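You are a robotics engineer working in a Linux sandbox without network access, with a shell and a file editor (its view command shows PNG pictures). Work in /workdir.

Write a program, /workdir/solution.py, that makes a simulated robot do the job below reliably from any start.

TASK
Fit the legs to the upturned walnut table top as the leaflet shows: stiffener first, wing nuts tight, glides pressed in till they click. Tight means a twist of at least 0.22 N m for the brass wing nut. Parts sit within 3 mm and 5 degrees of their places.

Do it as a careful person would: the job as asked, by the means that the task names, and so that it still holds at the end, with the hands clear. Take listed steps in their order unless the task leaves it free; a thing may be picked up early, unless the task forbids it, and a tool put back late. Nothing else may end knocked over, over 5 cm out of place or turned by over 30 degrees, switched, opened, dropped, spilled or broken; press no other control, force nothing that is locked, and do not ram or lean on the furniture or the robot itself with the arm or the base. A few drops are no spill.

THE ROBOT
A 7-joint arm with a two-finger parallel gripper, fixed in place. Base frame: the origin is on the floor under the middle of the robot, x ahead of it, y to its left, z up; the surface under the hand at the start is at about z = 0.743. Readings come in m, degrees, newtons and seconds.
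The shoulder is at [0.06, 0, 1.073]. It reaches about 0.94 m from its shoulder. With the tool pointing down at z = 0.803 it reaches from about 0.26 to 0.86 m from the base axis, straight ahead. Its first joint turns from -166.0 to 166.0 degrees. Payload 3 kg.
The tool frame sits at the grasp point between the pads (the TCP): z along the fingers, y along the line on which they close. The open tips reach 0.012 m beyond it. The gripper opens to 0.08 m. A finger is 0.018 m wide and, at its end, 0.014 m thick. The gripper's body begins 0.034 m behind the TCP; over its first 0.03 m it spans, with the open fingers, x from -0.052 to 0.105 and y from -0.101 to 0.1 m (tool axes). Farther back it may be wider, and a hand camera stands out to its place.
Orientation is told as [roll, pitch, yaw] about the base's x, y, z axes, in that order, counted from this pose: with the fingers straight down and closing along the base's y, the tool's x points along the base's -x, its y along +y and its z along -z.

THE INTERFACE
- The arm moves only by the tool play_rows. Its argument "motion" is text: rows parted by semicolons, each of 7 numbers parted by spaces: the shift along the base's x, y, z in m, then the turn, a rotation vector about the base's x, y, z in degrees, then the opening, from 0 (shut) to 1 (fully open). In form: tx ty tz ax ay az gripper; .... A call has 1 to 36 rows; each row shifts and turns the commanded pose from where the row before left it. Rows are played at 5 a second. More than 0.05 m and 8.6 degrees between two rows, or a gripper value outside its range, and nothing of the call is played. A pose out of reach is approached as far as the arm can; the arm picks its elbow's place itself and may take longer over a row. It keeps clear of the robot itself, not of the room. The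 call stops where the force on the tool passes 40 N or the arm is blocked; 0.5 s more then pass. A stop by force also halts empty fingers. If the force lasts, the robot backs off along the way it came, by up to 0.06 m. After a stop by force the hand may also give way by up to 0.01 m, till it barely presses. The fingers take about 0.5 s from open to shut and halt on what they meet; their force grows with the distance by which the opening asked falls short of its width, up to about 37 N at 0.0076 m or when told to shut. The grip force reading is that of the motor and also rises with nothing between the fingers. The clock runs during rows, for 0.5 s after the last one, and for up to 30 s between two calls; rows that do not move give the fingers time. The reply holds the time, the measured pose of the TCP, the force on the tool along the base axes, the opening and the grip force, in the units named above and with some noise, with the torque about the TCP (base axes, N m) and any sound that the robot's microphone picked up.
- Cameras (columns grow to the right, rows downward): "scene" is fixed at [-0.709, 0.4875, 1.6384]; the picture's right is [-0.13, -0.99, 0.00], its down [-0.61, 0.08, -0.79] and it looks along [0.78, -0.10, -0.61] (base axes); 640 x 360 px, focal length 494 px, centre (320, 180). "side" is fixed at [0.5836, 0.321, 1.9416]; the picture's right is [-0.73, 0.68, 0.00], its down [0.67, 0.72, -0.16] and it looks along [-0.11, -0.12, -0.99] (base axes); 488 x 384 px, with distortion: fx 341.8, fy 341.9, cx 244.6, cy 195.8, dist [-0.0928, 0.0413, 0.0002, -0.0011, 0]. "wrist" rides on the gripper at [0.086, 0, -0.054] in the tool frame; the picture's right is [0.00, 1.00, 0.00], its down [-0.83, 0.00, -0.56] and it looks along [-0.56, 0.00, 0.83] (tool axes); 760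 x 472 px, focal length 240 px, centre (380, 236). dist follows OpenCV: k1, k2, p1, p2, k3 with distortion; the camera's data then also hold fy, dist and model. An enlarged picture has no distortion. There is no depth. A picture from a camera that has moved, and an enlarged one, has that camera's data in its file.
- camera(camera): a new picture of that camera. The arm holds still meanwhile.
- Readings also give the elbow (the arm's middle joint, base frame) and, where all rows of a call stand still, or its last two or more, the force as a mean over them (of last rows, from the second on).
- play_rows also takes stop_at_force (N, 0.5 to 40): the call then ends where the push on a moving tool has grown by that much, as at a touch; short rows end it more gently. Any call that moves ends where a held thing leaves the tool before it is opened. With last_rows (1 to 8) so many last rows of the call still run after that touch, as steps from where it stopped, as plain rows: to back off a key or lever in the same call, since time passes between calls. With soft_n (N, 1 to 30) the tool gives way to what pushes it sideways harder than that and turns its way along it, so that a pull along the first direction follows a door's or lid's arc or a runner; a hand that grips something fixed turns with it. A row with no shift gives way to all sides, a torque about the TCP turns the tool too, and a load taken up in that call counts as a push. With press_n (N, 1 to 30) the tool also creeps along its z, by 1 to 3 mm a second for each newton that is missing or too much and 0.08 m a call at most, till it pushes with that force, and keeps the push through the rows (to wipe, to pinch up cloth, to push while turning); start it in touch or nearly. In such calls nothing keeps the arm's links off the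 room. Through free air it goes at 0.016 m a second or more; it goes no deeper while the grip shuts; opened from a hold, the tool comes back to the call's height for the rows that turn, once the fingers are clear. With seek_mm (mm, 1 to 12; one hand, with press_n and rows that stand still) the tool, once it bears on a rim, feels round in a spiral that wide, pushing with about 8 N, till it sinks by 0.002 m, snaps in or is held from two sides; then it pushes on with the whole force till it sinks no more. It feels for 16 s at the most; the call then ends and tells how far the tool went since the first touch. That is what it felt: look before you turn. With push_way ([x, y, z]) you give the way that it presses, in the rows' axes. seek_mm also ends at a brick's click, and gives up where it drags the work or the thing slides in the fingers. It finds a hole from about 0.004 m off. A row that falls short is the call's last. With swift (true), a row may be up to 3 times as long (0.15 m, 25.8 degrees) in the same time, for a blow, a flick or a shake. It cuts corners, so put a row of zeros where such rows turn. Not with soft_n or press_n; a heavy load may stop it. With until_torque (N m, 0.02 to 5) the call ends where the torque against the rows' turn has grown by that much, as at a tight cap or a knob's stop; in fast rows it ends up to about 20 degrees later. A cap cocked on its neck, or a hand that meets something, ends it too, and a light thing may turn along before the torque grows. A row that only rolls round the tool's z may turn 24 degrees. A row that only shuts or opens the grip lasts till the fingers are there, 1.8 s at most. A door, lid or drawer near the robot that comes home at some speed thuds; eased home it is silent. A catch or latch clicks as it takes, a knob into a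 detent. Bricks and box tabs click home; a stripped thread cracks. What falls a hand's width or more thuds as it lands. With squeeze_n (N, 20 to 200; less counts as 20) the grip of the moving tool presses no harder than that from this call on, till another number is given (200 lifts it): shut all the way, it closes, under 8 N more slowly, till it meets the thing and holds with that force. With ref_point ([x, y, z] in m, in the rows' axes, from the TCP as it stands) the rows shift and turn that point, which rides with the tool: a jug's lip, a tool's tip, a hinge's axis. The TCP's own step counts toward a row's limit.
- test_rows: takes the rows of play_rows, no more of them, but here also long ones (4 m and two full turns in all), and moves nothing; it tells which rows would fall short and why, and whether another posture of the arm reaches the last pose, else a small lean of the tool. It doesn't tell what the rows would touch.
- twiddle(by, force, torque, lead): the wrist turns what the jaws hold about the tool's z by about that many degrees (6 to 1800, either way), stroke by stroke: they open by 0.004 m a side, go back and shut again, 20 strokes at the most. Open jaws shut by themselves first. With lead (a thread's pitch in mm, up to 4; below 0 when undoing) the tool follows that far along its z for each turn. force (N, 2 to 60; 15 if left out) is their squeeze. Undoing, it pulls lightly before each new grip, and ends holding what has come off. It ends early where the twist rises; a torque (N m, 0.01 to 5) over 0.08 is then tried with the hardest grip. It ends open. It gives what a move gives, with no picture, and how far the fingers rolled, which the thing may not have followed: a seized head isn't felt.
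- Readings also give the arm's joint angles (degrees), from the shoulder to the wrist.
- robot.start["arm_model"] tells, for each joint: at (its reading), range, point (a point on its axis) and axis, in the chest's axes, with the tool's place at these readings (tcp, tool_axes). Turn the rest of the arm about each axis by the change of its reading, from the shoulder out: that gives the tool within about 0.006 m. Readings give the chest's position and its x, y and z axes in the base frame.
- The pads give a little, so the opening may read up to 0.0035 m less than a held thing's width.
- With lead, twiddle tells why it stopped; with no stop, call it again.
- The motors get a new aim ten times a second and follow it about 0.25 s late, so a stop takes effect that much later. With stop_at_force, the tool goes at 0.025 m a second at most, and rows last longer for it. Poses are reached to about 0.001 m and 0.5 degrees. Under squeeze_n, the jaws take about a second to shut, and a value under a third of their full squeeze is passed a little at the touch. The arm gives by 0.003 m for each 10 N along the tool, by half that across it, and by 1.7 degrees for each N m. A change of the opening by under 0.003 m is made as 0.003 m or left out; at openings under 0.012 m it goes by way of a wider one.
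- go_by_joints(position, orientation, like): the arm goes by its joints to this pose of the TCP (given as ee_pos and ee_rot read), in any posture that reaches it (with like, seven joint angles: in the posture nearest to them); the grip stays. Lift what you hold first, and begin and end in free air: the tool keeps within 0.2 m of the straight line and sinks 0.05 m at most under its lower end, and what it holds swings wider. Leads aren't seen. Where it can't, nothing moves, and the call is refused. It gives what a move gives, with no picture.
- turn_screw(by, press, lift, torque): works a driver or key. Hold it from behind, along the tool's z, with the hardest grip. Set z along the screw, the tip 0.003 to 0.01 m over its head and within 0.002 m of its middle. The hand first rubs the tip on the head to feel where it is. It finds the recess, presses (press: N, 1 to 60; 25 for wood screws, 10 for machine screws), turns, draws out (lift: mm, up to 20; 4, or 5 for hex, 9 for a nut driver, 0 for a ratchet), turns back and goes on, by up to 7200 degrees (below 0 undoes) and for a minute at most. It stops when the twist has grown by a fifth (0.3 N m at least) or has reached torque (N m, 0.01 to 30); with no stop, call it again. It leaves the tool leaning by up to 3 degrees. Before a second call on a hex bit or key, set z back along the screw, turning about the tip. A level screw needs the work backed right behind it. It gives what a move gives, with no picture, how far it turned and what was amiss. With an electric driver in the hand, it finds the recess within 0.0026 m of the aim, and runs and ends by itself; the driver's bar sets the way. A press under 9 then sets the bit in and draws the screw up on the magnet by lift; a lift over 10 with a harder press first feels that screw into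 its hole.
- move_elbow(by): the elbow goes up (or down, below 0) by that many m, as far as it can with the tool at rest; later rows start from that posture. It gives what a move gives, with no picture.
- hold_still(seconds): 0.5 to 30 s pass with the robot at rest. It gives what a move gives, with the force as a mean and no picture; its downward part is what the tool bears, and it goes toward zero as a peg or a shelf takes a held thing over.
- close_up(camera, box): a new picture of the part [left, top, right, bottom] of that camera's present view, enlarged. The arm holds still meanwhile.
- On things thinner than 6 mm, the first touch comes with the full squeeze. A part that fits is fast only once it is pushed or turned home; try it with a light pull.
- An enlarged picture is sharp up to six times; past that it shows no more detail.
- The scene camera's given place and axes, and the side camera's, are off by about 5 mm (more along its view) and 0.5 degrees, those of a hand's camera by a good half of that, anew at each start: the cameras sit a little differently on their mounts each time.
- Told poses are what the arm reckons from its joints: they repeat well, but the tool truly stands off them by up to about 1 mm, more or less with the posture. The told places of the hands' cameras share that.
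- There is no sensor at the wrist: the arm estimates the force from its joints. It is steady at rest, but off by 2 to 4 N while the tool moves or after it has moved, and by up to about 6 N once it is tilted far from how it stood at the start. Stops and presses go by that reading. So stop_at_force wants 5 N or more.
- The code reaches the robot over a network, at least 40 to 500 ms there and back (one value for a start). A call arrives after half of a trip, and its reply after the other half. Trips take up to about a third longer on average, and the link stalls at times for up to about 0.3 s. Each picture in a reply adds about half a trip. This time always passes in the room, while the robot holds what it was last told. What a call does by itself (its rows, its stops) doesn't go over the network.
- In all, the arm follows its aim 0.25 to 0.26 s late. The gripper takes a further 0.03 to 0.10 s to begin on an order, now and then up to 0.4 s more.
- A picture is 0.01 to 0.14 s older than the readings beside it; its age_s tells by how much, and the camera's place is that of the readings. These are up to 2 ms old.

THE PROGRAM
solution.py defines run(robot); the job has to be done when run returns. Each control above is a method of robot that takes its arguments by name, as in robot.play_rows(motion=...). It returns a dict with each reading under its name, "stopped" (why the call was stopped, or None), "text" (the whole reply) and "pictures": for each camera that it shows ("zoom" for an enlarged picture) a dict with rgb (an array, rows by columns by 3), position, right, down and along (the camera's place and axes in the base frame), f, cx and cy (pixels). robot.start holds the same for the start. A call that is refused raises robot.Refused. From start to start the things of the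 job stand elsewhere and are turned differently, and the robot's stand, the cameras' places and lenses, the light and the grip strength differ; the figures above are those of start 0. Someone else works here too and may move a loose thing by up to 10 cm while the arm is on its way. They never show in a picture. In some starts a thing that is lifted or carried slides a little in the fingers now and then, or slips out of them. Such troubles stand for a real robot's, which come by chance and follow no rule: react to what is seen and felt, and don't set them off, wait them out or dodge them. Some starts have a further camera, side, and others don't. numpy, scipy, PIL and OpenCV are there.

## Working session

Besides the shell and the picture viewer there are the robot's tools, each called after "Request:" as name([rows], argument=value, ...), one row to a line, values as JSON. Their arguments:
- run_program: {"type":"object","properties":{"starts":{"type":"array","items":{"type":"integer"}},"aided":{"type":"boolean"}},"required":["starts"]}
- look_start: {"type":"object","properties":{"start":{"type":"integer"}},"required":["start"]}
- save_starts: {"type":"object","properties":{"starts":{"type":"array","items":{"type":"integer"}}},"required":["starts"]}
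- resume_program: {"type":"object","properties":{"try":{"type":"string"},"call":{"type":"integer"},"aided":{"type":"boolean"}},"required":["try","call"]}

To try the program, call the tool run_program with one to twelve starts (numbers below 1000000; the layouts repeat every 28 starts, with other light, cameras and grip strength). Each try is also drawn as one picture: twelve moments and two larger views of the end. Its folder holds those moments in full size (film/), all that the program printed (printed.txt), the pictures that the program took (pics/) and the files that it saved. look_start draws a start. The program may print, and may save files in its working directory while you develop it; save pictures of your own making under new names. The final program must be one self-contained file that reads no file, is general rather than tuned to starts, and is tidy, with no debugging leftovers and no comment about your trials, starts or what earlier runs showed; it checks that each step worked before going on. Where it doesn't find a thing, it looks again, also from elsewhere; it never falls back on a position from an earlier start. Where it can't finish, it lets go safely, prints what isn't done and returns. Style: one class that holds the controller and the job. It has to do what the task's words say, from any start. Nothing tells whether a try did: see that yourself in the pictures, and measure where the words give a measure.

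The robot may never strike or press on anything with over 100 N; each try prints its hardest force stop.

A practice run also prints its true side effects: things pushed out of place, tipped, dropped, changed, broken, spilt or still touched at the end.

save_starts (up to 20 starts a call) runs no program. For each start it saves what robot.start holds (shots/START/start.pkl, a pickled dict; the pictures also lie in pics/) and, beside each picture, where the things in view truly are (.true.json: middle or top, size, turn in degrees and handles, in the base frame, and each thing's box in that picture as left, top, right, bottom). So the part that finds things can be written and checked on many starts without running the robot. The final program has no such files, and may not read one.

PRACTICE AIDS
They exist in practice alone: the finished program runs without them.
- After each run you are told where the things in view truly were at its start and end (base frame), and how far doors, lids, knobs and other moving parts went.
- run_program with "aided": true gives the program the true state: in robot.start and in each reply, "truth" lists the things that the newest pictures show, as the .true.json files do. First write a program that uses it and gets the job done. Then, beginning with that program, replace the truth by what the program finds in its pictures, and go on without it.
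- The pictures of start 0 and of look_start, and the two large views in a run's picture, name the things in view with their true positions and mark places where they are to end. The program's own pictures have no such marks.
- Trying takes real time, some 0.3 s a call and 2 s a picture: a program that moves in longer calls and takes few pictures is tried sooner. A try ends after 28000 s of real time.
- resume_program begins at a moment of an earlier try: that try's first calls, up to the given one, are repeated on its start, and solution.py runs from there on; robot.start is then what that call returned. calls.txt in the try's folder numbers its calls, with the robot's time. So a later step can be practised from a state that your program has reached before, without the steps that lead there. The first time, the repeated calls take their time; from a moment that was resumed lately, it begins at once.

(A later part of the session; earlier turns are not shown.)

```bash
cd /workdir; cat src/job.py | sed -n 1,420p
```

```text
# ---------------------------------------------------------------- the controller and the job

MOUNT = pose((0.0861, 0, -0.0543), turn(Y, -34.216) @ turn(Z, 90))
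PLAIN_LENS = Record(f=240.0, centre=np.array([380.0, 236.0]))
TOUCH, NUDGE, PRESSES, TWIST, STROKE_OPENING = 8, 12, (26, 34), 0.42, 0.052

# Where the hand stands to look over the bench: x and y in the bench's axes, and its yaw off their y.
STATIONS = [(0.0, -0.16, 0), (0.36, -0.16, 0), (-0.36, -0.16, 0)]
MORE_STATIONS = [(-0.2, -0.06, 40), (-0.45, -0.03, -40), (-0.2, -0.18, -70), (0.2, -0.18, 70), (0.45, -0.03, 40),
                 (0.2, -0.06, -40), (0.0, -0.03, 130)]

# What is enlarged to line a part up with its seat.
LANDMARKS = {**{kind: [CORNERS[kind]] for kind in SMALL},
             "stiffener": [corners_of((side * 0.06, -0.045, 0), (side * 0.155, 0.045, 0.02)) for side in (-1, 1)],
             "frame": [CORNERS["frame"], *(corners_of((-0.025, side * 0.02, 0), (0.025, side * 0.06, 0.02))
                                           for side in (-1, 1))]}

# How a part may have slid (m), swung and sagged (degrees) between the fingers.
SLIPS = {**{kind: ((0,), range(-45, 46, 3), (0,)) for kind in SMALL}, "stiffener": ((0,), range(-20, 21), (0,)),
         "frame": ((0, 0.014, 0.028), range(-10, 11, 2), range(-8, 9, 2))}


class Setback(Exception):
    """A step did not work out and has to be tried again."""


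class TableFitter:
    def __init__(self, robot):
        self.robot, self.reading = robot, robot.start
        self.aim, self.opening, self.mount = self.hand, self.width, MOUNT
        self.things, self.seats, self.shunned, self.last_seen = [], seats_in_order(), [], {}
        self.walnut, self.plane, self.outline = None, None, np.zeros((0, 2))
        self.cargo, self.held, self.held_width = None, None, 0.0

    # ------------------------------------------------------------ what is known

    @property
    def hand(self):
        attitude = Rotation.from_euler("xyz", self.reading["ee_rot"], degrees=True).as_matrix()
        return pose(self.reading["ee_pos"], attitude @ FINGERS_DOWN)

    @property
    def width(self):
        return self.reading["gripper_width"]

    @property
    def top(self):
        return self.things[0].place

    @property
    def bench(self):
        return self.top[2, 3] - TOP_HEIGHT

    def all_of(self, *kinds):
        return [thing for thing in self.things if thing.kind in kinds]

    def loose(self, *kinds):
        taken = [self.cargo, *(seat.part for seat in self.seats)]
        return [thing for thing in self.all_of(*kinds) if not any(thing is other for other in taken)]

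    def missing(self, *kinds):
        return sum(COUNTS.get(kind, 1) - len(self.all_of(kind)) for kind in kinds)

    def note(self, kind, place):
        self.things.append(Record(kind=kind, place=place, taken_from=None))

    def forget(self, thing):
        """Give up a thing's pose; from now on things of its kind may lie anyhow."""
        self.things = [other for other in self.things if other is not thing]
        self.last_seen[thing.kind] = middle_of(thing)

    def shift_top(self, place):
        """Take note that the top has moved to this place, with all that lies on it."""
        former = inverse(self.top)
        for thing in self.things:
            if thing is not self.cargo and np.all(np.abs(apply(former, middle_of(thing))[:2]) < (0.2, 0.145)):
                thing.place = place @ former @ thing.place

    def host_of(self, seat):
        return seat.host.part if seat.host else self.things[0]

    def place_of(self, seat):
        return self.host_of(seat).place @ seat.place

    def lies_in(self, thing, seat):
        sideways, upward = misfit(thing.kind, thing.place, self.place_of(seat))
        return sideways < 0.006 and -0.003 < upward < ENTRIES[seat.kind].rest + 0.0025

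    def chart(self, without=None, ends=True, more=()):
        """The heights of all that stands on the bench; past the bench's ends there may be walls."""
        standing = [thing for thing in (*self.things, *more) if thing is not self.cargo and thing is not without]
        clouds = [apply(thing.place, SKINS[thing.kind]) for thing in standing]
        if ends and len(self.outline):
            clouds.append(apply(self.plane, [(x, y, 0.6) for y in np.arange(-0.3, 0.45, CELL) for x in
                                             (self.outline[:, 0].min() - 0.045, self.outline[:, 0].max() + 0.045)]))
        return chart_of(clouds, self.bench, self.shunned)

    # ------------------------------------------------------------ moving

    def rows_through(self, way):
        rows, aim = [], self.aim
        for target in way:
            change = change_between(aim, target)
            change = np.r_[change[:3].round(4), change[3:].round(1)]
            aim = nudged(aim, change)
            rows.append(" ".join(f"{value:.4f}" for value in (*change, min(1.0, self.opening / OPEN))))
        return "; ".join(rows), aim

    def play(self, way, **options):
        """Take the hand through these poses; tells why it was stopped, if it was."""
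        for first in range(0, len(way), 36):
            motion, self.aim = self.rows_through(way[first:first + 36])
            self.reading = self.robot.play_rows(motion=motion, **options)
            stopped = self.reading["stopped"]
            if stopped:
                self.aim = self.hand
            if self.cargo:
                self.cargo.place = self.hand @ self.held
                if self.width < 0.001 or "left the tool" in (stopped or ""):
                    self.forget(self.cargo)
                    self.cargo = None
                    raise Setback("the part has slipped out of the fingers")
            if stopped:
                return stopped
        return None

    def move(self, target, step=0.02, **options):
        return self.play(way_between(self.aim, target, step) + [target], **options)

    def rise(self, height, step=0.01):
        return self.move(shifted(self.aim, height * Z), step)

    def lower(self, target, step=0.002):
        """Go down to the target gently, ending at a touch; tells how far above it the hand has stayed."""
        self.move(target, step, stop_at_force=TOUCH)
        return self.hand[2, 3] - target[2, 3]

    def grip(self, opening):
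        self.opening = opening
        self.play([self.aim] * 2)

    def resync(self):
        """In free air, take a lasting gap between the commanded and the measured pose into account."""
        gap = change_between(self.aim, self.hand)
        gap[:3] *= np.abs(gap[:3]) > 0.00055
        gap[3:] *= np.abs(gap[3:]) > 0.4
        self.aim = nudged(self.aim, gap)
        return gap.any()

    def settle(self, target):
        """Come down on a pose in free air, more exactly than a plain move does."""
        for _ in range(4):
            self.play(way_between(self.aim, shifted(target, 0.004 * Z), 0.01) + [target] * 3)
            if not self.resync():
                break

    def travel(self, target, onward=None):
        """Go up, across over everything on the bench, and down to the target, if the arm reaches it and onward."""
        chart = self.chart(ends=False)
        skin = finger_skin(max(self.width, self.opening))
        if self.cargo:
            part = apply(self.held, SKINS[self.cargo.kind][::5])
            skin = np.vstack([skin, part + 0.08 * np.linalg.norm(part[:, :2], axis=1)[:, None] * Z])
        height = max(lifted_clear(chart, hand, skin)[2, 3]
                     for hand in [self.aim, *map(clear_of_shoulder, way_between(self.aim, target, 0.012, 4.0)), target])
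        up, over = (shifted(hand, (height - hand[2, 3]) * Z) for hand in (self.aim, target))
        across = [clear_of_shoulder(hand) for hand in way_between(up, over, 0.03)[:-1]]
        way = [up, up, *across, over, over, over, target, target, target]
        self.check_reach([up, *across[2::3], over, target] + [onward] * (onward is not None))
        stopped = self.play([hand for start, end in zip([self.aim, *way], way) for hand in way_between(start, end, 0.035)])
        if stopped or np.linalg.norm(self.hand[:3, 3] - target[:3, 3]) > 0.008:
            self.shunned.append(target)
            raise Setback(stopped or "the arm has fallen short")
        self.resync()

    def stand_at(self, hand):
        """Open the fingers and go to look from this pose, or from as much higher as there is room."""
        self.opening = OPEN
        self.travel(lifted_clear(self.chart(), clear_of_shoulder(hand), finger_skin(OPEN)))

    def station(self, x, y, yaw):
        return hand_at(apply(self.plane, (x, y, 0.29)), heading(self.plane[:3, 1]) + yaw)

    def unwind(self):
        """Bring the elbow back over the arm if it has drifted sideways; with the upper arm upright that is a short way."""
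        if abs(self.reading["joint angles"][2]) > 28:
            way = heading(self.top[:3, 3] - SHOULDER)
            self.stand_at(hand_at(SHOULDER + 0.56 * toward(way), way))
            with suppress(self.robot.Refused):
                self.reading = self.robot.go_by_joints(position=self.reading["ee_pos"], orientation=self.reading["ee_rot"],
                                                       like=[way, 0, 0, 116, 0, 62, 0])
                self.aim = self.hand

    def check_reach(self, way):
        if "fall short" in self.robot.test_rows(motion=self.rows_through(way)[0])["text"]:
            self.shunned.append(way[-1])
            raise Setback("the arm doesn't reach there")

    # ------------------------------------------------------------ looking

    def wrist_view(self, picture):
        view = view_of(picture)
        view.hand, view.camera = self.hand, self.hand @ self.mount
        view.blinds = placed(inverse(self.mount), hand_solids(self.width))
        return view

    def look(self, points=None):
        """A picture from the wrist camera, enlarged round these points if there are any."""
        if points is None:
            return self.wrist_view(self.robot.camera(camera="wrist")["pictures"]["wrist"])
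        size = 2 * PLAIN_LENS.centre
        spots = np.clip(pixels_of(PLAIN_LENS, apply(inverse(self.hand @ self.mount), points)), 0, size)
        half = np.clip((np.ptp(spots, axis=0) / size).max() * 0.6 + 0.015, 1 / 12, 0.5) * size
        middle = np.clip((spots.min(axis=0) + spots.max(axis=0)) / 2, half, size - half)
        frame = np.r_[middle - half, middle + half].round().astype(int).tolist()
        return self.wrist_view(self.robot.close_up(camera="wrist", box=frame)["pictures"]["zoom"])

    def masked(self, view, without=None):
        """The view together with all the known things that may hide something in it."""
        solids = [solid for thing in self.things if thing is not without
                  for solid in placed(inverse(view.camera) @ thing.place, SHAPES[thing.kind].solids)]
        return Record(**{**vars(view), "blinds": view.blinds + solids})

    def best_of(self, view, fits):
        """Of several fits, the one that agrees best with the view's edges and colours; None if none does well."""
        for fit in fits:
            fit.merit = fit.support * (fit.support > 0.5)
            if fit.kind in COUNTS:
                match = colour_match(view, fit.kind, fit.place, self.walnut)
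                sound = match.shown > 0.12 and fit.support > 0.58 and match.overlap + 2 * fit.support > 1.65
                fit.merit = sound * (fit.support + match.overlap / 2)
        return max((fit for fit in fits if fit.merit), key=lambda fit: fit.merit, default=None)

    def locate(self, kind, views, groups, reach, step):
        """The pose of the top, the holder or the leaflet near a guess from one of the groups, or None."""
        fit = self.best_of(views[0], [fit for guesses in groups for fit in
                                      fits_of(views, kind, guesses, reach, step, (step, step, 0.001, 0, 0, 4), 2)])
        return fit and fit.place

    def resting_guesses(self, kind, attitudes, view, blob):
        """The ways in which a part may lie on the surfaces that the line of sight to a blob meets."""
        eye, spot = view.camera[:3, 3], blob[:3, 3]
        beds = {round(self.bench + height, 4) for height in (0, RIDGE_HEIGHT * (kind == "washer"))}
        for thing in self.all_of("top", "holder", "frame") if kind in SMALL else self.all_of("top"):
            beds |= {round(solid.corners[:, 2].max() + 0.001 * (thing.kind == "top"), 4)
                     for solid in placed(thing.place, SHAPES[thing.kind].solids)
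                     if solid.bears and hidden(eye + 1.3 * (spot - eye)[None], eye, [solid], -0.008)[0]}
        guesses = []
        for bed, (rotation, period) in product(beds, attitudes):
            height = apply(resting(kind, rotation, spot, bed), CENTRES[kind])[2]
            centre = eye + (spot - eye) * (height - eye[2]) / (spot[2] - eye[2])
            yaws = range(0, period, 12) if kind in SMALL else heading(blob[:3, 0]) + np.arange(-4.5, 5, 1.5)
            lengthwise = blob[:3, int(kind == "frame")]
            guesses += [resting(kind, turn(Z, yaw) @ rotation, centre + shift * lengthwise, bed)
                        for yaw in yaws for shift in ((0,) if kind in SMALL else (-0.05, 0, 0.05))]
        return guesses

    def identify(self, kinds, blob, hints=(), without=None):
        """Enlarge a spot and find which of these kinds of part lies there, and how; None if none does."""
        small = kinds[0] in SMALL
        around = blob[:3, 3] + corners_of((-0.024,) * 3, (0.024,) * 3) if small else apply(blob, CORNERS[kinds[0]])
        view = self.masked(self.look(around), without)
        reach, step, slack = (0.012, 0.001, (0.0007, 1.5, 1.5, 6)) if small else (0.028, 0.002, (0.0003, 0.2, 0.2, 3))
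        fits = [fit for kind in kinds for fit in fits_of([view], kind, self.resting_guesses(kind, RESTS[kind], view, blob),
                                                         reach, step, (step, step, *slack), 6)]
        fits = [fit for fit in fits if not buried(view, fit)]
        if hints:
            fits += fits_of([view], kinds[0], hints, 0.004, 0.0007, (step, step, *slack), 3)
        for kind in kinds:
            if kind in self.last_seen and max((fit.support for fit in fits), default=0) < 0.8:
                guesses = self.resting_guesses(kind, ASKEW[kind], view, blob)
                fits += [fit for fit in fits_of([view], kind, guesses, reach, step, (0.002, 0.002, 0.002, 5, 5, 6), 8)
                         if colour_match(view, kind, fit.place, self.walnut).overlap > 0.5 and not buried(view, fit)]
        others = [middle_of(thing) for thing in self.all_of(*kinds) if thing is not without]
        return self.best_of(view, [fit for fit in fits if all(np.linalg.norm(middle_of(fit) - other) > 0.012
                                                              for other in others)])

    def refind(self, thing, seat=None):
        """Measure anew how a thing lies, maybe in a seat at this pose; forgets it if it is no longer there."""
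        blob = pose(middle_of(thing), thing.place[:3, :3]) if thing.kind in SMALL else shifted(thing.place, 0.005 * Z)
        fit = self.identify([thing.kind], blob, [thing.place, *(() if seat is None else poses_in(thing.kind, seat))], thing)
        if fit:
            thing.place = fit.place
        else:
            self.forget(thing)
        return bool(fit)

    def scan(self, view):
        """Check the loose parts nearby against a picture, and look in it for those that are missing."""
        for thing in self.loose(*COUNTS):
            match = colour_match(self.masked(view, thing), thing.kind, thing.place, self.walnut)
            nearby = np.linalg.norm(middle_of(thing) - view.camera[:3, 3]) < 0.42
            if nearby and match.shown > 0.6 and match.overlap < 0.45:
                self.refind(thing)
        if self.missing("leaflet"):
            self.find_leaflet([view])
        for kinds in (["frame"], ["stiffener"], ["nut"], ["washer", "glide"]):
            for sought in filter(self.missing, kinds):
                blobs = blobs_of(sought, self.masked(view), self.plane, self.outline, self.walnut,
                                 self.last_seen.get(sought))
                for blob in blobs[:self.missing(*kinds) + 1 + (sought in self.last_seen)]:
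                    fit = self.missing(sought) and self.identify(kinds, blob)
                    if fit and self.missing(fit.kind):
                        self.note(fit.kind, fit.place)
        self.find_holder()

    def find_leaflet(self, views):
        views = [self.masked(view) for view in views]
        groups = [[self.top @ level((x, 0.24, -TOP_HEIGHT), yaw) for yaw in range(-30, 31, 2)]
                  for x in (-0.2, -0.1, 0, 0.1, 0.2)]
        place = self.locate("leaflet", views, groups, 0.07, 0.005)
        if place is not None and colour_match(views[0], "leaflet", place, self.walnut).overlap > 0.5:
            self.note("leaflet", place)

    def find_holder(self):
        """The holder has the bench's colour, so it is sought under the washers that lie on its ridge."""
        washers = np.array([thing.place[:3, 3] for thing in self.loose("washer")
                            if abs(thing.place[2, 3] - self.bench - RIDGE_HEIGHT) < 0.003]).reshape(-1, 3)
        for holder in self.all_of("holder"):
            if np.any(np.abs(apply(inverse(holder.place), washers)[:, :2] - (0.028, 0)) > (0.012, 0.125)):
                self.forget(holder)
        if not self.missing("holder") or not len(washers):
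            return
        middle = washers.mean(axis=0)
        yaws = range(0, 360, 3)
        if len(washers) > 1:
            yaws = heading(washers[-1] - washers[0]) + np.array([-91, -90, -89, 89, 90, 91])
        guesses = [level((*middle[:2], self.bench), yaw) @ pose((-0.028, y, 0))
                   for yaw in yaws for y in np.arange(-0.09, 0.1, 0.03)]
        view = self.look(np.vstack([apply(guess, CORNERS["holder"]) for guess in guesses]))
        place = self.locate("holder", [self.masked(view)], [guesses], 0.006, 0.0015)
        if place is not None:
            self.note("holder", place)

    def survey(self, *kinds):
        """Look over the bench from one station after another till nothing of these kinds is missing."""
        stations = sorted(STATIONS, key=lambda spot: np.linalg.norm((self.station(*spot) - self.aim)[:3, 3]))
        for x, y, yaw in stations + MORE_STATIONS:
            if not self.missing(*kinds):
                break
            try:
                self.stand_at(self.station(x, y, yaw))
            except Setback:
                continue
            view = self.look()
            if not yaw:
                corners = np.vstack([self.outline, bench_outline(self.masked(view), self.plane, self.walnut)])
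                self.outline = corners[ConvexHull(corners).vertices] if len(corners) > 2 else corners
            self.scan(view)

    def find_top(self, guesses):
        """Look down on each guess in turn, and then all round, till the top is in view."""
        around = [pose(SHOULDER + 0.55 * toward(yaw)) for yaw in (0, 45, 90, -45, -90)]
        self.rise(max(0.0, BENCH + 0.36 - self.aim[2, 3]), 0.025)
        for guess in guesses + around:
            way = (guess[:3, 3] - SHOULDER) * (1, 1, 0)
            spot = SHOULDER + unit(way) * np.clip(np.linalg.norm(way) - 0.1, 0.38, 0.6)
            self.move(hand_at((*spot[:2], BENCH + 0.36), heading(way)), 0.035)
            self.play([self.aim])
            view = self.look()
            rough = top_guesses([view])[0]
            place = self.locate("top", [view], [[rough @ level((0, 0, 0), yaw) for yaw in range(-15, 16, 2)]], 0.06, 0.004)
            if place is not None:
                colours, shown = floor_plan(view, place, (0.19, 0.13), 0.004)
                self.walnut = np.median(colours[shown], axis=0)
                return place @ level((0, 0, 0), 180 * (place[:3, 1] @ way < 0)), view
        raise Setback("the table top is nowhere to be seen")

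    def check_top(self):
        """Look whether the top is still where it was."""
        self.stand_at(self.station(*STATIONS[0]))
        view = self.masked(self.look(), self.things[0])
        near = fit_pose([view], "top", self.top, (0.001, 0.001, 0, 0, 0, 0.3), (3, 2, 2))
        far = fits_of([view], "top", [self.top @ level((0, 0, 0), yaw) for yaw in range(-30, 31, 2)], 0.1, 0.004,
                      (0.004, 0.004, 0, 0, 0, 2), 2)
        near.support += 0.05
        fit = self.best_of(view, [near, *far])
        if fit and np.abs(apply(fit.place, STUDS) - apply(self.top, STUDS)).max() > 0.002:
            self.shift_top(fit.place)

    def inspect(self, seat):
        """Look whether a part that is missing lies in this seat."""
        place = self.place_of(seat)
        self.stand_at(best_press(self.chart(), place[:3, 3] + 0.08 * Z) if seat.kind in SMALL else side_on(place))
        self.note(seat.kind, place)
        self.refind(self.things[-1], place)

    def feel_top(self):
        """Touch the top with the fingertips to learn its height."""
        spot = apply(self.top, (0, -0.06, TIP + 0.012))
        self.opening = 0.02
        self.travel(hand_at(spot, heading(spot - SHOULDER)))
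        if self.lower(shifted(self.aim, -0.03 * Z), 0.001) < 0.003:
            raise Setback("the fingers haven't met the table top")
        self.top[2, 3] = self.hand[2, 3] - TIP
        self.opening = OPEN

    def calibrate(self):
        """Find how the wrist camera sits on the hand, and the top exactly, from views all round the studs."""
        views = []
        for x, yaws in ((-0.145, (-60, 30, 120)), (0.145, (120, 30, -60))):
            spot = apply(self.top, (x, 0, 0))
            for yaw in yaws:
                self.travel(hand_at(spot + (0.125 if yaw == 30 else 0.155) * Z, heading(spot - SHOULDER) + yaw))
                views.append(self.look(spot + corners_of((-0.05, -0.05, 0), (0.05, 0.05, STUD_HEIGHT))))
                if yaw == 30:
                    views.append(self.look())

        def staged(change, view):
            camera = view.hand @ self.mount @ nudged(np.eye(4), change[6:])
            return SHAPES["top"], inverse(camera) @ nudged(self.top, change[:6])

        slack = (0.003, 0.003, 0, 0.1, 0.1, 1, 0.003, 0.003, 0.004, 0.4, 0.4, 0.4)
        change, support = fit_edges(views, staged, slack, (30, 30, 20, 20, 12, 8, 8, 5, 3, 2, 2))
        self.mount = self.mount @ nudged(np.eye(4), change[6:])
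        self.things[0].place = nudged(self.top, change[:6])
        return support > 0.7 and views[2::4]

    def get_bearings(self):
        pictures = self.robot.start["pictures"]
```

```bash
cd /workdir; cat src/job.py | sed -n 420,800p
```

```text
        pictures = self.robot.start["pictures"]
        place, view = self.find_top(top_guesses([view_of(pictures["scene"]), self.wrist_view(pictures["wrist"])]))
        self.things = []
        self.note("top", place)
        self.feel_top()
        views = self.calibrate() or self.calibrate()
        if not views:
            raise Setback("the wrist camera's pictures don't agree with the table top")
        self.plane = self.top @ pose((0, 0.08, 0.01 - TOP_HEIGHT))
        self.find_leaflet([Record(**{**vars(each), "camera": each.hand @ self.mount}) for each in (view, *views)])
        self.survey(*COUNTS, "leaflet", "holder")

    def check_cargo(self, views):
        """Measure how the held part sits between the fingers; tells whether it could be made out."""
        thing, pivot = self.cargo, self.hand @ pose(rotation=turn(X, 90))
        views = [self.masked(view, thing) for view in views]
        bar = thing.kind == "stiffener"
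        slack = (0.001 * (not bar), 0.001, 0.0003, 1.5, 1.5, 3)
        fits = [fit_pose(views, thing.kind, thing.place, (0, 0, 0.0003, 0, 1.5, 0) if bar else slack,
                         (20, 12, 8, 5, 3, 2), pivot)]
        fits[0].support += 0.1
        if fits[0].support < 0.93:
            guesses = [self.hand @ pose(slide * Z, turn(Y, swing) @ turn(X, sag)) @ self.held
                       for slide, swing, sag in product(*SLIPS[thing.kind])]
            fits += fits_of(views, thing.kind, guesses, 0.0084, 0.0007, slack, 6, pivot)
        fit = self.best_of(views[0], fits)
        if fit:
            thing.place, self.held = fit.place, inverse(self.hand) @ fit.place
        return bool(fit)

    def close_looks(self, *places):
        """Enlarged pictures of the held part and of the poses that it is to take."""
        return [self.look(np.vstack([apply(place, points) for place in (self.cargo.place, *places)]))
                for points in LANDMARKS[self.cargo.kind]]

    # ------------------------------------------------------------ handling

    def grip_for(self, thing, seat, near=None):
        """The best grip to bring a thing to that seat or, without one, to a free spot on the top; or None."""
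        others = self.chart(thing)
        drops = drops_into(thing.kind, self.place_of(seat)) if seat else drops_onto(thing, self.top, others)
        return best_grip(thing, self.chart(), others, drops, *((self.aim, 0.003) if near is None else (near, 0.1)))

    def drop_for(self, drops, former=None):
        """The best way to let go of the held part, keeping to a former one while that still serves."""
        chart = self.chart()
        drop = (former and best_drop(chart, self.held, self.held_width, [former])
                or best_drop(chart, self.held, self.held_width, drops(self.held)))
        if not drop:
            raise Setback("there is no room to let go of the part as it is held")
        return drop

    def approach(self, thing, seat, grip):
        """Come over a thing, looking twice on the way, and tell the grip for it as it lies now."""
        missing = self.missing(*COUNTS)
        for attempt in range(4):
            if thing.kind == "stiffener":
                self.stand_at(side_on(thing.place))
            else:
                self.opening = grip.opening if attempt else OPEN
                height = 0.04 if attempt else max(0.06, self.bench + 0.15 - grip.hand[2, 3])
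                self.travel(shifted(grip.hand, height * Z), grip.hand)
            if attempt:
                self.refind(thing)
            else:
                self.scan(self.look())
            if self.missing(*COUNTS) > missing or not any(thing is other for other in self.things):
                raise Setback("a part is no longer where it was")
            former, grip = grip, self.grip_for(thing, seat, grip.hand)
            if not grip:
                raise Setback("the part can't be taken as it lies")
            if attempt and alike(former.hand, grip.hand):
                return grip
        raise Setback("the pictures disagree on how the part lies")

    def take(self, thing, seat, grip):
        grip = self.approach(thing, seat, grip)
        self.opening = grip.opening
        self.travel(shifted(grip.hand, 0.035 * Z), grip.hand)
        self.settle(shifted(grip.hand, 0.03 * Z))
        blocked = self.lower(shifted(grip.hand, 0.004 * Z), 0.004) > 0.003
        blocked = blocked or self.lower(shifted(grip.hand, -grip.deeper * Z), 0.001) > 0.002 + grip.deeper
        if not blocked:
            self.grip(grip.pinch.width + 0.004)
            self.grip(0.0)
        if blocked or not -0.005 < self.width - grip.pinch.width < 0.002:
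            self.shunned.append(grip.hand)
            self.grip(grip.opening)
            raise Setback("the fingers haven't got hold of the part")
        closing = self.hand[:3, 1]
        aside = (self.hand[:3, 3] - apply(thing.place, grip.pinch.point)) @ closing
        self.cargo, self.held_width, thing.taken_from = thing, grip.pinch.width, thing.place
        self.held = inverse(self.hand) @ shifted(grip.part, aside * closing)
        self.rise(0.02, 0.005)

    def release(self):
        """Open the fingers just enough, draw them off and tell what they held."""
        thing, self.cargo = self.cargo, None
        self.grip(self.held_width + 0.007)
        self.rise(0.03, 0.006)
        self.opening = OPEN
        self.rise(0.03)
        if thing.kind == "stiffener":
            self.stand_at(side_on(thing.place))
        return thing

    def set_down(self):
        """Put the held part on a free spot of the top or, failing that, back where it lay."""
        def drops(held):
            return [*free(held), Record(place=self.cargo.taken_from, least=0.0005, most=0.014, cost=45.0)]

        free = drops_onto(self.cargo, self.top, self.chart())
        drop = self.drop_for(drops)
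        self.travel(shifted(drop.place, 0.035 * Z) @ inverse(self.held), drop.place @ inverse(self.held))
        if self.check_cargo(self.close_looks()):
            drop = self.drop_for(drops, drop)
            self.travel(shifted(drop.place, (drop.height + 0.012) * Z) @ inverse(self.held))
        self.lower(shifted(drop.place, drop.height * Z) @ inverse(self.held), 0.0015)
        self.shunned.append(self.aim)
        if not self.refind(self.release()):
            raise Setback("the part hasn't stayed where it was set down")

    def sweep(self, thing):
        """Push a small part that can't be taken to a freer place on the bench; tells whether there was a way."""
        shifts = [length * toward(yaw) for length in (0.03, 0.06) for yaw in heading(self.top[:3, 0]) + np.arange(0, 360, 30)]
        shifts = [shift for shift in shifts if cv2.pointPolygonTest(
            np.float32(self.outline), apply(inverse(self.plane), middle_of(thing) + shift)[:2].tolist(), True) > 0.04]
        hands = best_sweep(thing, self.chart(), self.chart(thing), shifts)
        if hands:
            self.opening = SWEEP_OPENING
            self.travel(shifted(hands[0], 0.03 * Z), hands[0])
            self.shunned.append(hands[0])
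            if self.lower(hands[0]) < 0.004:
                self.move(hands[1], 0.003, stop_at_force=NUDGE)
                self.move(shifted(self.aim, 0.2 * (hands[0] - self.aim)[:3, 3]))
            self.forget(thing)
        return bool(hands)

    def line_up(self, seat):
        """Hold the part over its seat and measure both in the same pictures; tells the drop."""
        drops, host, drop = drops_into(seat.kind, self.place_of(seat)), self.host_of(seat), None
        for _ in range(4):
            drop = self.drop_for(drops, drop)
            hand = drop.place @ inverse(self.held)
            self.travel(shifted(hand, (ENTRIES[seat.kind].entry + 0.02) * Z), shifted(hand, drop.height * Z))
            views = self.close_looks(drop.place)
            if not self.check_cargo(views):
                raise Setback("the held part can't be made out")
            drop = self.drop_for(drops, drop)
            change = change_between(hand, drop.place @ inverse(self.held))
            if np.linalg.norm(change[:3]) < 0.006 and np.linalg.norm(change[3:]) < 5:
                break
        views = [self.masked(view, host) for view in views]
        fits = fits_of(views, host.kind, [host.place], 0.006, 0.0005, (0.0007, 0.0007, 0.0002, 0, 0, 0.1), 1)
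        if not fits or fits[0].support < 0.25:
            raise Setback("the seat isn't to be seen under the part")
        if fits[0].support > 0.45:
            drop.place = fits[0].place @ inverse(host.place) @ drop.place
            shift = (fits[0].place - host.place)[:3, 3] * (1, 1, 0)
            if seat.host:
                host.place = shifted(host.place, shift)
            elif np.linalg.norm(shift) > 0.0012:
                self.shift_top(shifted(self.top, shift))
        return drop

    def insert(self, seat):
        """Lower the held part into its seat, and let go once it is seen to have entered."""
        way = ENTRIES[seat.kind]
        for aside in (0 * X, 0 * X, *(0.001 * toward(yaw) for yaw in (0, 120, 240))):
            drop = self.line_up(seat)
            hand = shifted(drop.place, aside) @ inverse(self.held)
            self.settle(shifted(hand, (way.entry + 0.004) * Z))
            height = drop.height + self.lower(shifted(hand, drop.height * Z), 0.0015)
            if seat.kind in SMALL and height > way.entry - 0.0025:
                self.play([self.aim] * 2, press_n=TOUCH, seek_mm=3, push_way=[0, 0, -1])
            self.check_cargo(self.close_looks())
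            sideways, upward = misfit(seat.kind, self.cargo.place, drop.place)
            if sideways < 0.003 and upward < drop.height + 0.004:
                break
            slope = self.cargo.place[2, 0] - drop.place[2, 0]
            if seat.kind == "stiffener" and abs(slope) > 0.004:
                self.held = self.held @ pose((0.0035 * np.sign(slope), 0, 0))
            self.rise(0.015, 0.005)
        else:
            raise Setback("the part doesn't go into its seat")
        yaw = heading(self.top[:3, :3].T @ self.cargo.place[:3, 0])
        rested = drop.place @ level((0, 0, way.rest), yaw - heading(self.top[:3, :3].T @ drop.place[:3, 0]))
        thing = self.release()
        thing.place = rested
        if not (self.refind(thing, drop.place) and self.lies_in(thing, seat)):
            raise Setback("the part isn't in its seat")

    # ------------------------------------------------------------ fastening

    def check_seated(self, seat):
        """Back off, look at the part in this seat and tell how far it still stands above its place."""
        thing, home = seat.part, self.place_of(seat)
        self.rise(0.025)
        self.opening = OPEN
        self.rise(0.03)
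        if not (self.refind(thing, pose((*thing.place[:2, 3], home[2, 3]))) and self.lies_in(thing, seat)):
            seat.part = None
            raise Setback(f"the {seat.kind} is no longer in its seat")
        return thing.place[2, 3] - home[2, 3]

    def spin(self, nut, orbit):
        """Run a wing nut down its stud by pushing its wings round with one finger; tells whether it resisted."""
        first = np.argmin([abs(wrap(point.bearing - heading(nut.place[:3, 1]), 180)) for point in orbit])
        hands = [point.hand for point in orbit[first:] + orbit[:first]]
        self.opening = OPEN
        self.travel(shifted(hands[0], 0.025 * Z), hands[0])
        self.lower(hands[0], 0.004)
        return bool(self.play((hands[1:] + hands[:1]) * 7, stop_at_force=NUDGE))

    def swing(self, nut, lean, first, last, **options):
        """Turn the hand round a nut from one yaw to another."""
        yaws = np.linspace(first, last, int(abs(last - first) / 7.5) + 2)
        way = [turning_hand(nut.place[:3, 3], yaw, lean) for yaw in yaws]
        return self.play(way_between(self.aim, way[0]) + way[1:] + way[-1:], **options)

    def twist(self):
        """The torque with which the shut fingers turn the nut clockwise."""
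        return self.reading["torque"][2]

    def stroke(self, nut):
        """Grip a wing nut and turn it as far as the hand has room; tells whether it resisted with the full twist."""
        def firm(readings):
            return readings[-1] > TWIST + 0.15 or len(readings) > 1 and np.mean(readings[-2:]) > TWIST

        lanes = lanes_at(self.chart(nut), nut.place[:3, 3])
        if not lanes:
            raise Setback("the hand has no room to turn the wing nut")
        lane, start = best_stroke(lanes, heading(nut.place[:3, 0]))
        hand = turning_hand(nut.place[:3, 3], start, lane.lean)
        self.opening = STROKE_OPENING
        self.travel(shifted(hand, 0.025 * Z), hand)
        self.settle(hand)
        self.grip(0.0)
        twists = [self.twist()]
        if twists[0] < TWIST:
            self.swing(nut, lane.lean, start, lane.last, until_torque=0.3)
            twists = [self.twist()]
        yaw = start + wrap(heading(-self.aim[:3, 0]) - start + 170) - 170
        while not firm(twists) and yaw > lane.last - 3:
            step = 2 if twists[-1] > 0.15 else 3
            self.swing(nut, lane.lean, yaw, yaw - step)
            twists, yaw = twists + [self.twist()], yaw - step
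        self.grip(STROKE_OPENING)
        return firm(twists)

    def tighten(self, seat):
        """Turn a wing nut till it sits on its washer and resists with the full twist."""
        nut, resisted = seat.part, False
        gap = nut.place[2, 3] - self.place_of(seat)[2, 3]
        for _ in range(20):
            orbit = gap > 0.0022 and not resisted and best_orbit(self.chart(nut), nut.place[:3, 3] - gap * Z)
            resisted, tight = (self.spin(nut, orbit), False) if orbit else (False, self.stroke(nut))
            gap = self.check_seated(seat)
            if tight and gap < 0.003:
                return
        raise Setback("the wing nut doesn't get tight")

    def press(self, seat):
        """Press a glide home with the shut fingers."""
        hand = best_press(self.chart(seat.part), apply(seat.part.place, (0, 0, 0.021)))
        self.opening = 0.0
        self.travel(shifted(hand, 0.012 * Z), shifted(hand, -0.003 * Z))
        for force in PRESSES:
            self.move(shifted(hand, 0.002 * Z), 0.004)
            self.move(shifted(hand, -0.022 * Z), 0.001, stop_at_force=force)
            clicked = "snap" in str(self.reading.get("heard"))
            if clicked:
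                break
        if self.check_seated(seat) > 0.0017 and not clicked:
            raise Setback("the glide hasn't clicked home")

    # ------------------------------------------------------------ the job

    def to_be_moved(self, seat):
        """Loose parts that lie in a seat's way, or that the frames would shut in once they are on."""
        area = apply(self.place_of(seat), CORNERS[seat.kind])
        found = [thing for thing in self.loose(*COUNTS) if thing.kind != seat.kind and depth_in(
            chart_of([apply(thing.place, SKINS[thing.kind])], self.bench, []),
            apply(self.place_of(seat), SKINS[seat.kind]), NEAR) > 0.001]
        if seat.kind == "frame":
            frames = [Record(kind="frame", place=self.place_of(other)) for other in self.seats if other.kind == "frame"]
            for thing in self.loose(*SMALL):
                charts = [self.chart(without, more=frames) for without in (None, thing)]
                if not grips_on(thing, *charts) and np.linalg.norm(area[:, :2] - thing.place[:2, 3], axis=1).min() < 0.3:
                    found.append(thing)
        return found

    def next_move(self, seat):
        """Which thing to take next for this seat, whether it goes straight there, and by which grip."""
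        def distance(thing, point):
            return np.linalg.norm(apply(thing.place, CORNERS[thing.kind]) - point, axis=1).min()

        parts = sorted(self.loose(seat.kind), key=lambda thing: distance(thing, self.place_of(seat)[:3, 3]))
        gaps = [(min(distance(thing, middle_of(part)) for part in parts), thing)
                for thing in self.loose(*COUNTS) if thing.kind != seat.kind and thing.taken_from is None]
        neighbours = [thing for gap, thing in sorted(gaps, key=lambda entry: entry[0]) if gap < 0.1]
        for things, goal in ((self.to_be_moved(seat), None), (parts, seat), (parts, None), (neighbours, None)):
            for thing in things:
                grip = self.grip_for(thing, goal)
                if grip:
                    return thing, goal, grip
        if any(self.sweep(thing) for thing in (*self.to_be_moved(seat), *parts) if thing.kind in SMALL):
            raise Setback("a part had to be pushed to a freer place")
        raise Setback(f"the hand can't get at the {seat.kind}")

    def advance(self, seat):
        """Do the next thing that a seat needs."""
        self.unwind()
        if not seat.part:
            seat.part = next((thing for thing in self.loose(seat.kind) if self.lies_in(thing, seat)), None)
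        if seat.part:
            if seat.kind == "frame":
                seat.part.place = seat.part.place @ level((0, 0, 0), 180 * (seat.part.place[:3, 0] @ self.top[:3, 0] < 0))
            elif seat.kind == "nut":
                self.tighten(seat)
            elif seat.kind == "glide":
                self.press(seat)
            seat.done = True
        elif not self.loose(seat.kind):
            raise Setback(f"no {seat.kind} is to be seen")
        else:
            thing, goal, grip = self.next_move(seat)
            self.take(thing, goal, grip)
            if goal:
                self.insert(seat)
            else:
                self.set_down()

    def recover(self):
        """After a setback: put down what is held, get clear, and look for what is missing."""
        if self.cargo:
            self.set_down()
        self.rise(max(0.02, self.bench + 0.12 - self.aim[2, 3]))
        self.grip(OPEN)
        self.scan(self.look())
        self.check_top()
        seat = next(seat for seat in self.seats if not seat.done)
        if self.missing(seat.kind) and not seat.part:
            self.inspect(seat)
        self.survey(*COUNTS)

    def persist(self, step, finished):
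        """Repeat a step, recovering from its setbacks, till it is finished; tells whether it got there."""
        troubled = False
        for _ in range(20):
            try:
                if troubled and self.outline.size:
                    self.recover()
                troubled = False
                step()
            except (Setback, self.robot.Refused) as setback:
                print("Setback:", setback)
                troubled = True
            if finished():
                return True
        return False

    def work(self):
        ready = self.persist(self.get_bearings, lambda: self.outline.size)
        for seat in self.seats:
            ready = ready and self.persist(lambda: self.advance(seat), lambda: seat.done)
        with suppress(Setback):
            if self.cargo:
                self.lower(shifted(self.aim, (self.bench - self.aim[2, 3]) * Z))
                self.release()
        self.rise(max(0.0, BENCH + 0.28 - self.aim[2, 3]))
        undone = [seat.kind for seat in self.seats if not seat.done]
        print("Not done: " + ", ".join(undone) if undone else "The legs are fitted.")
```

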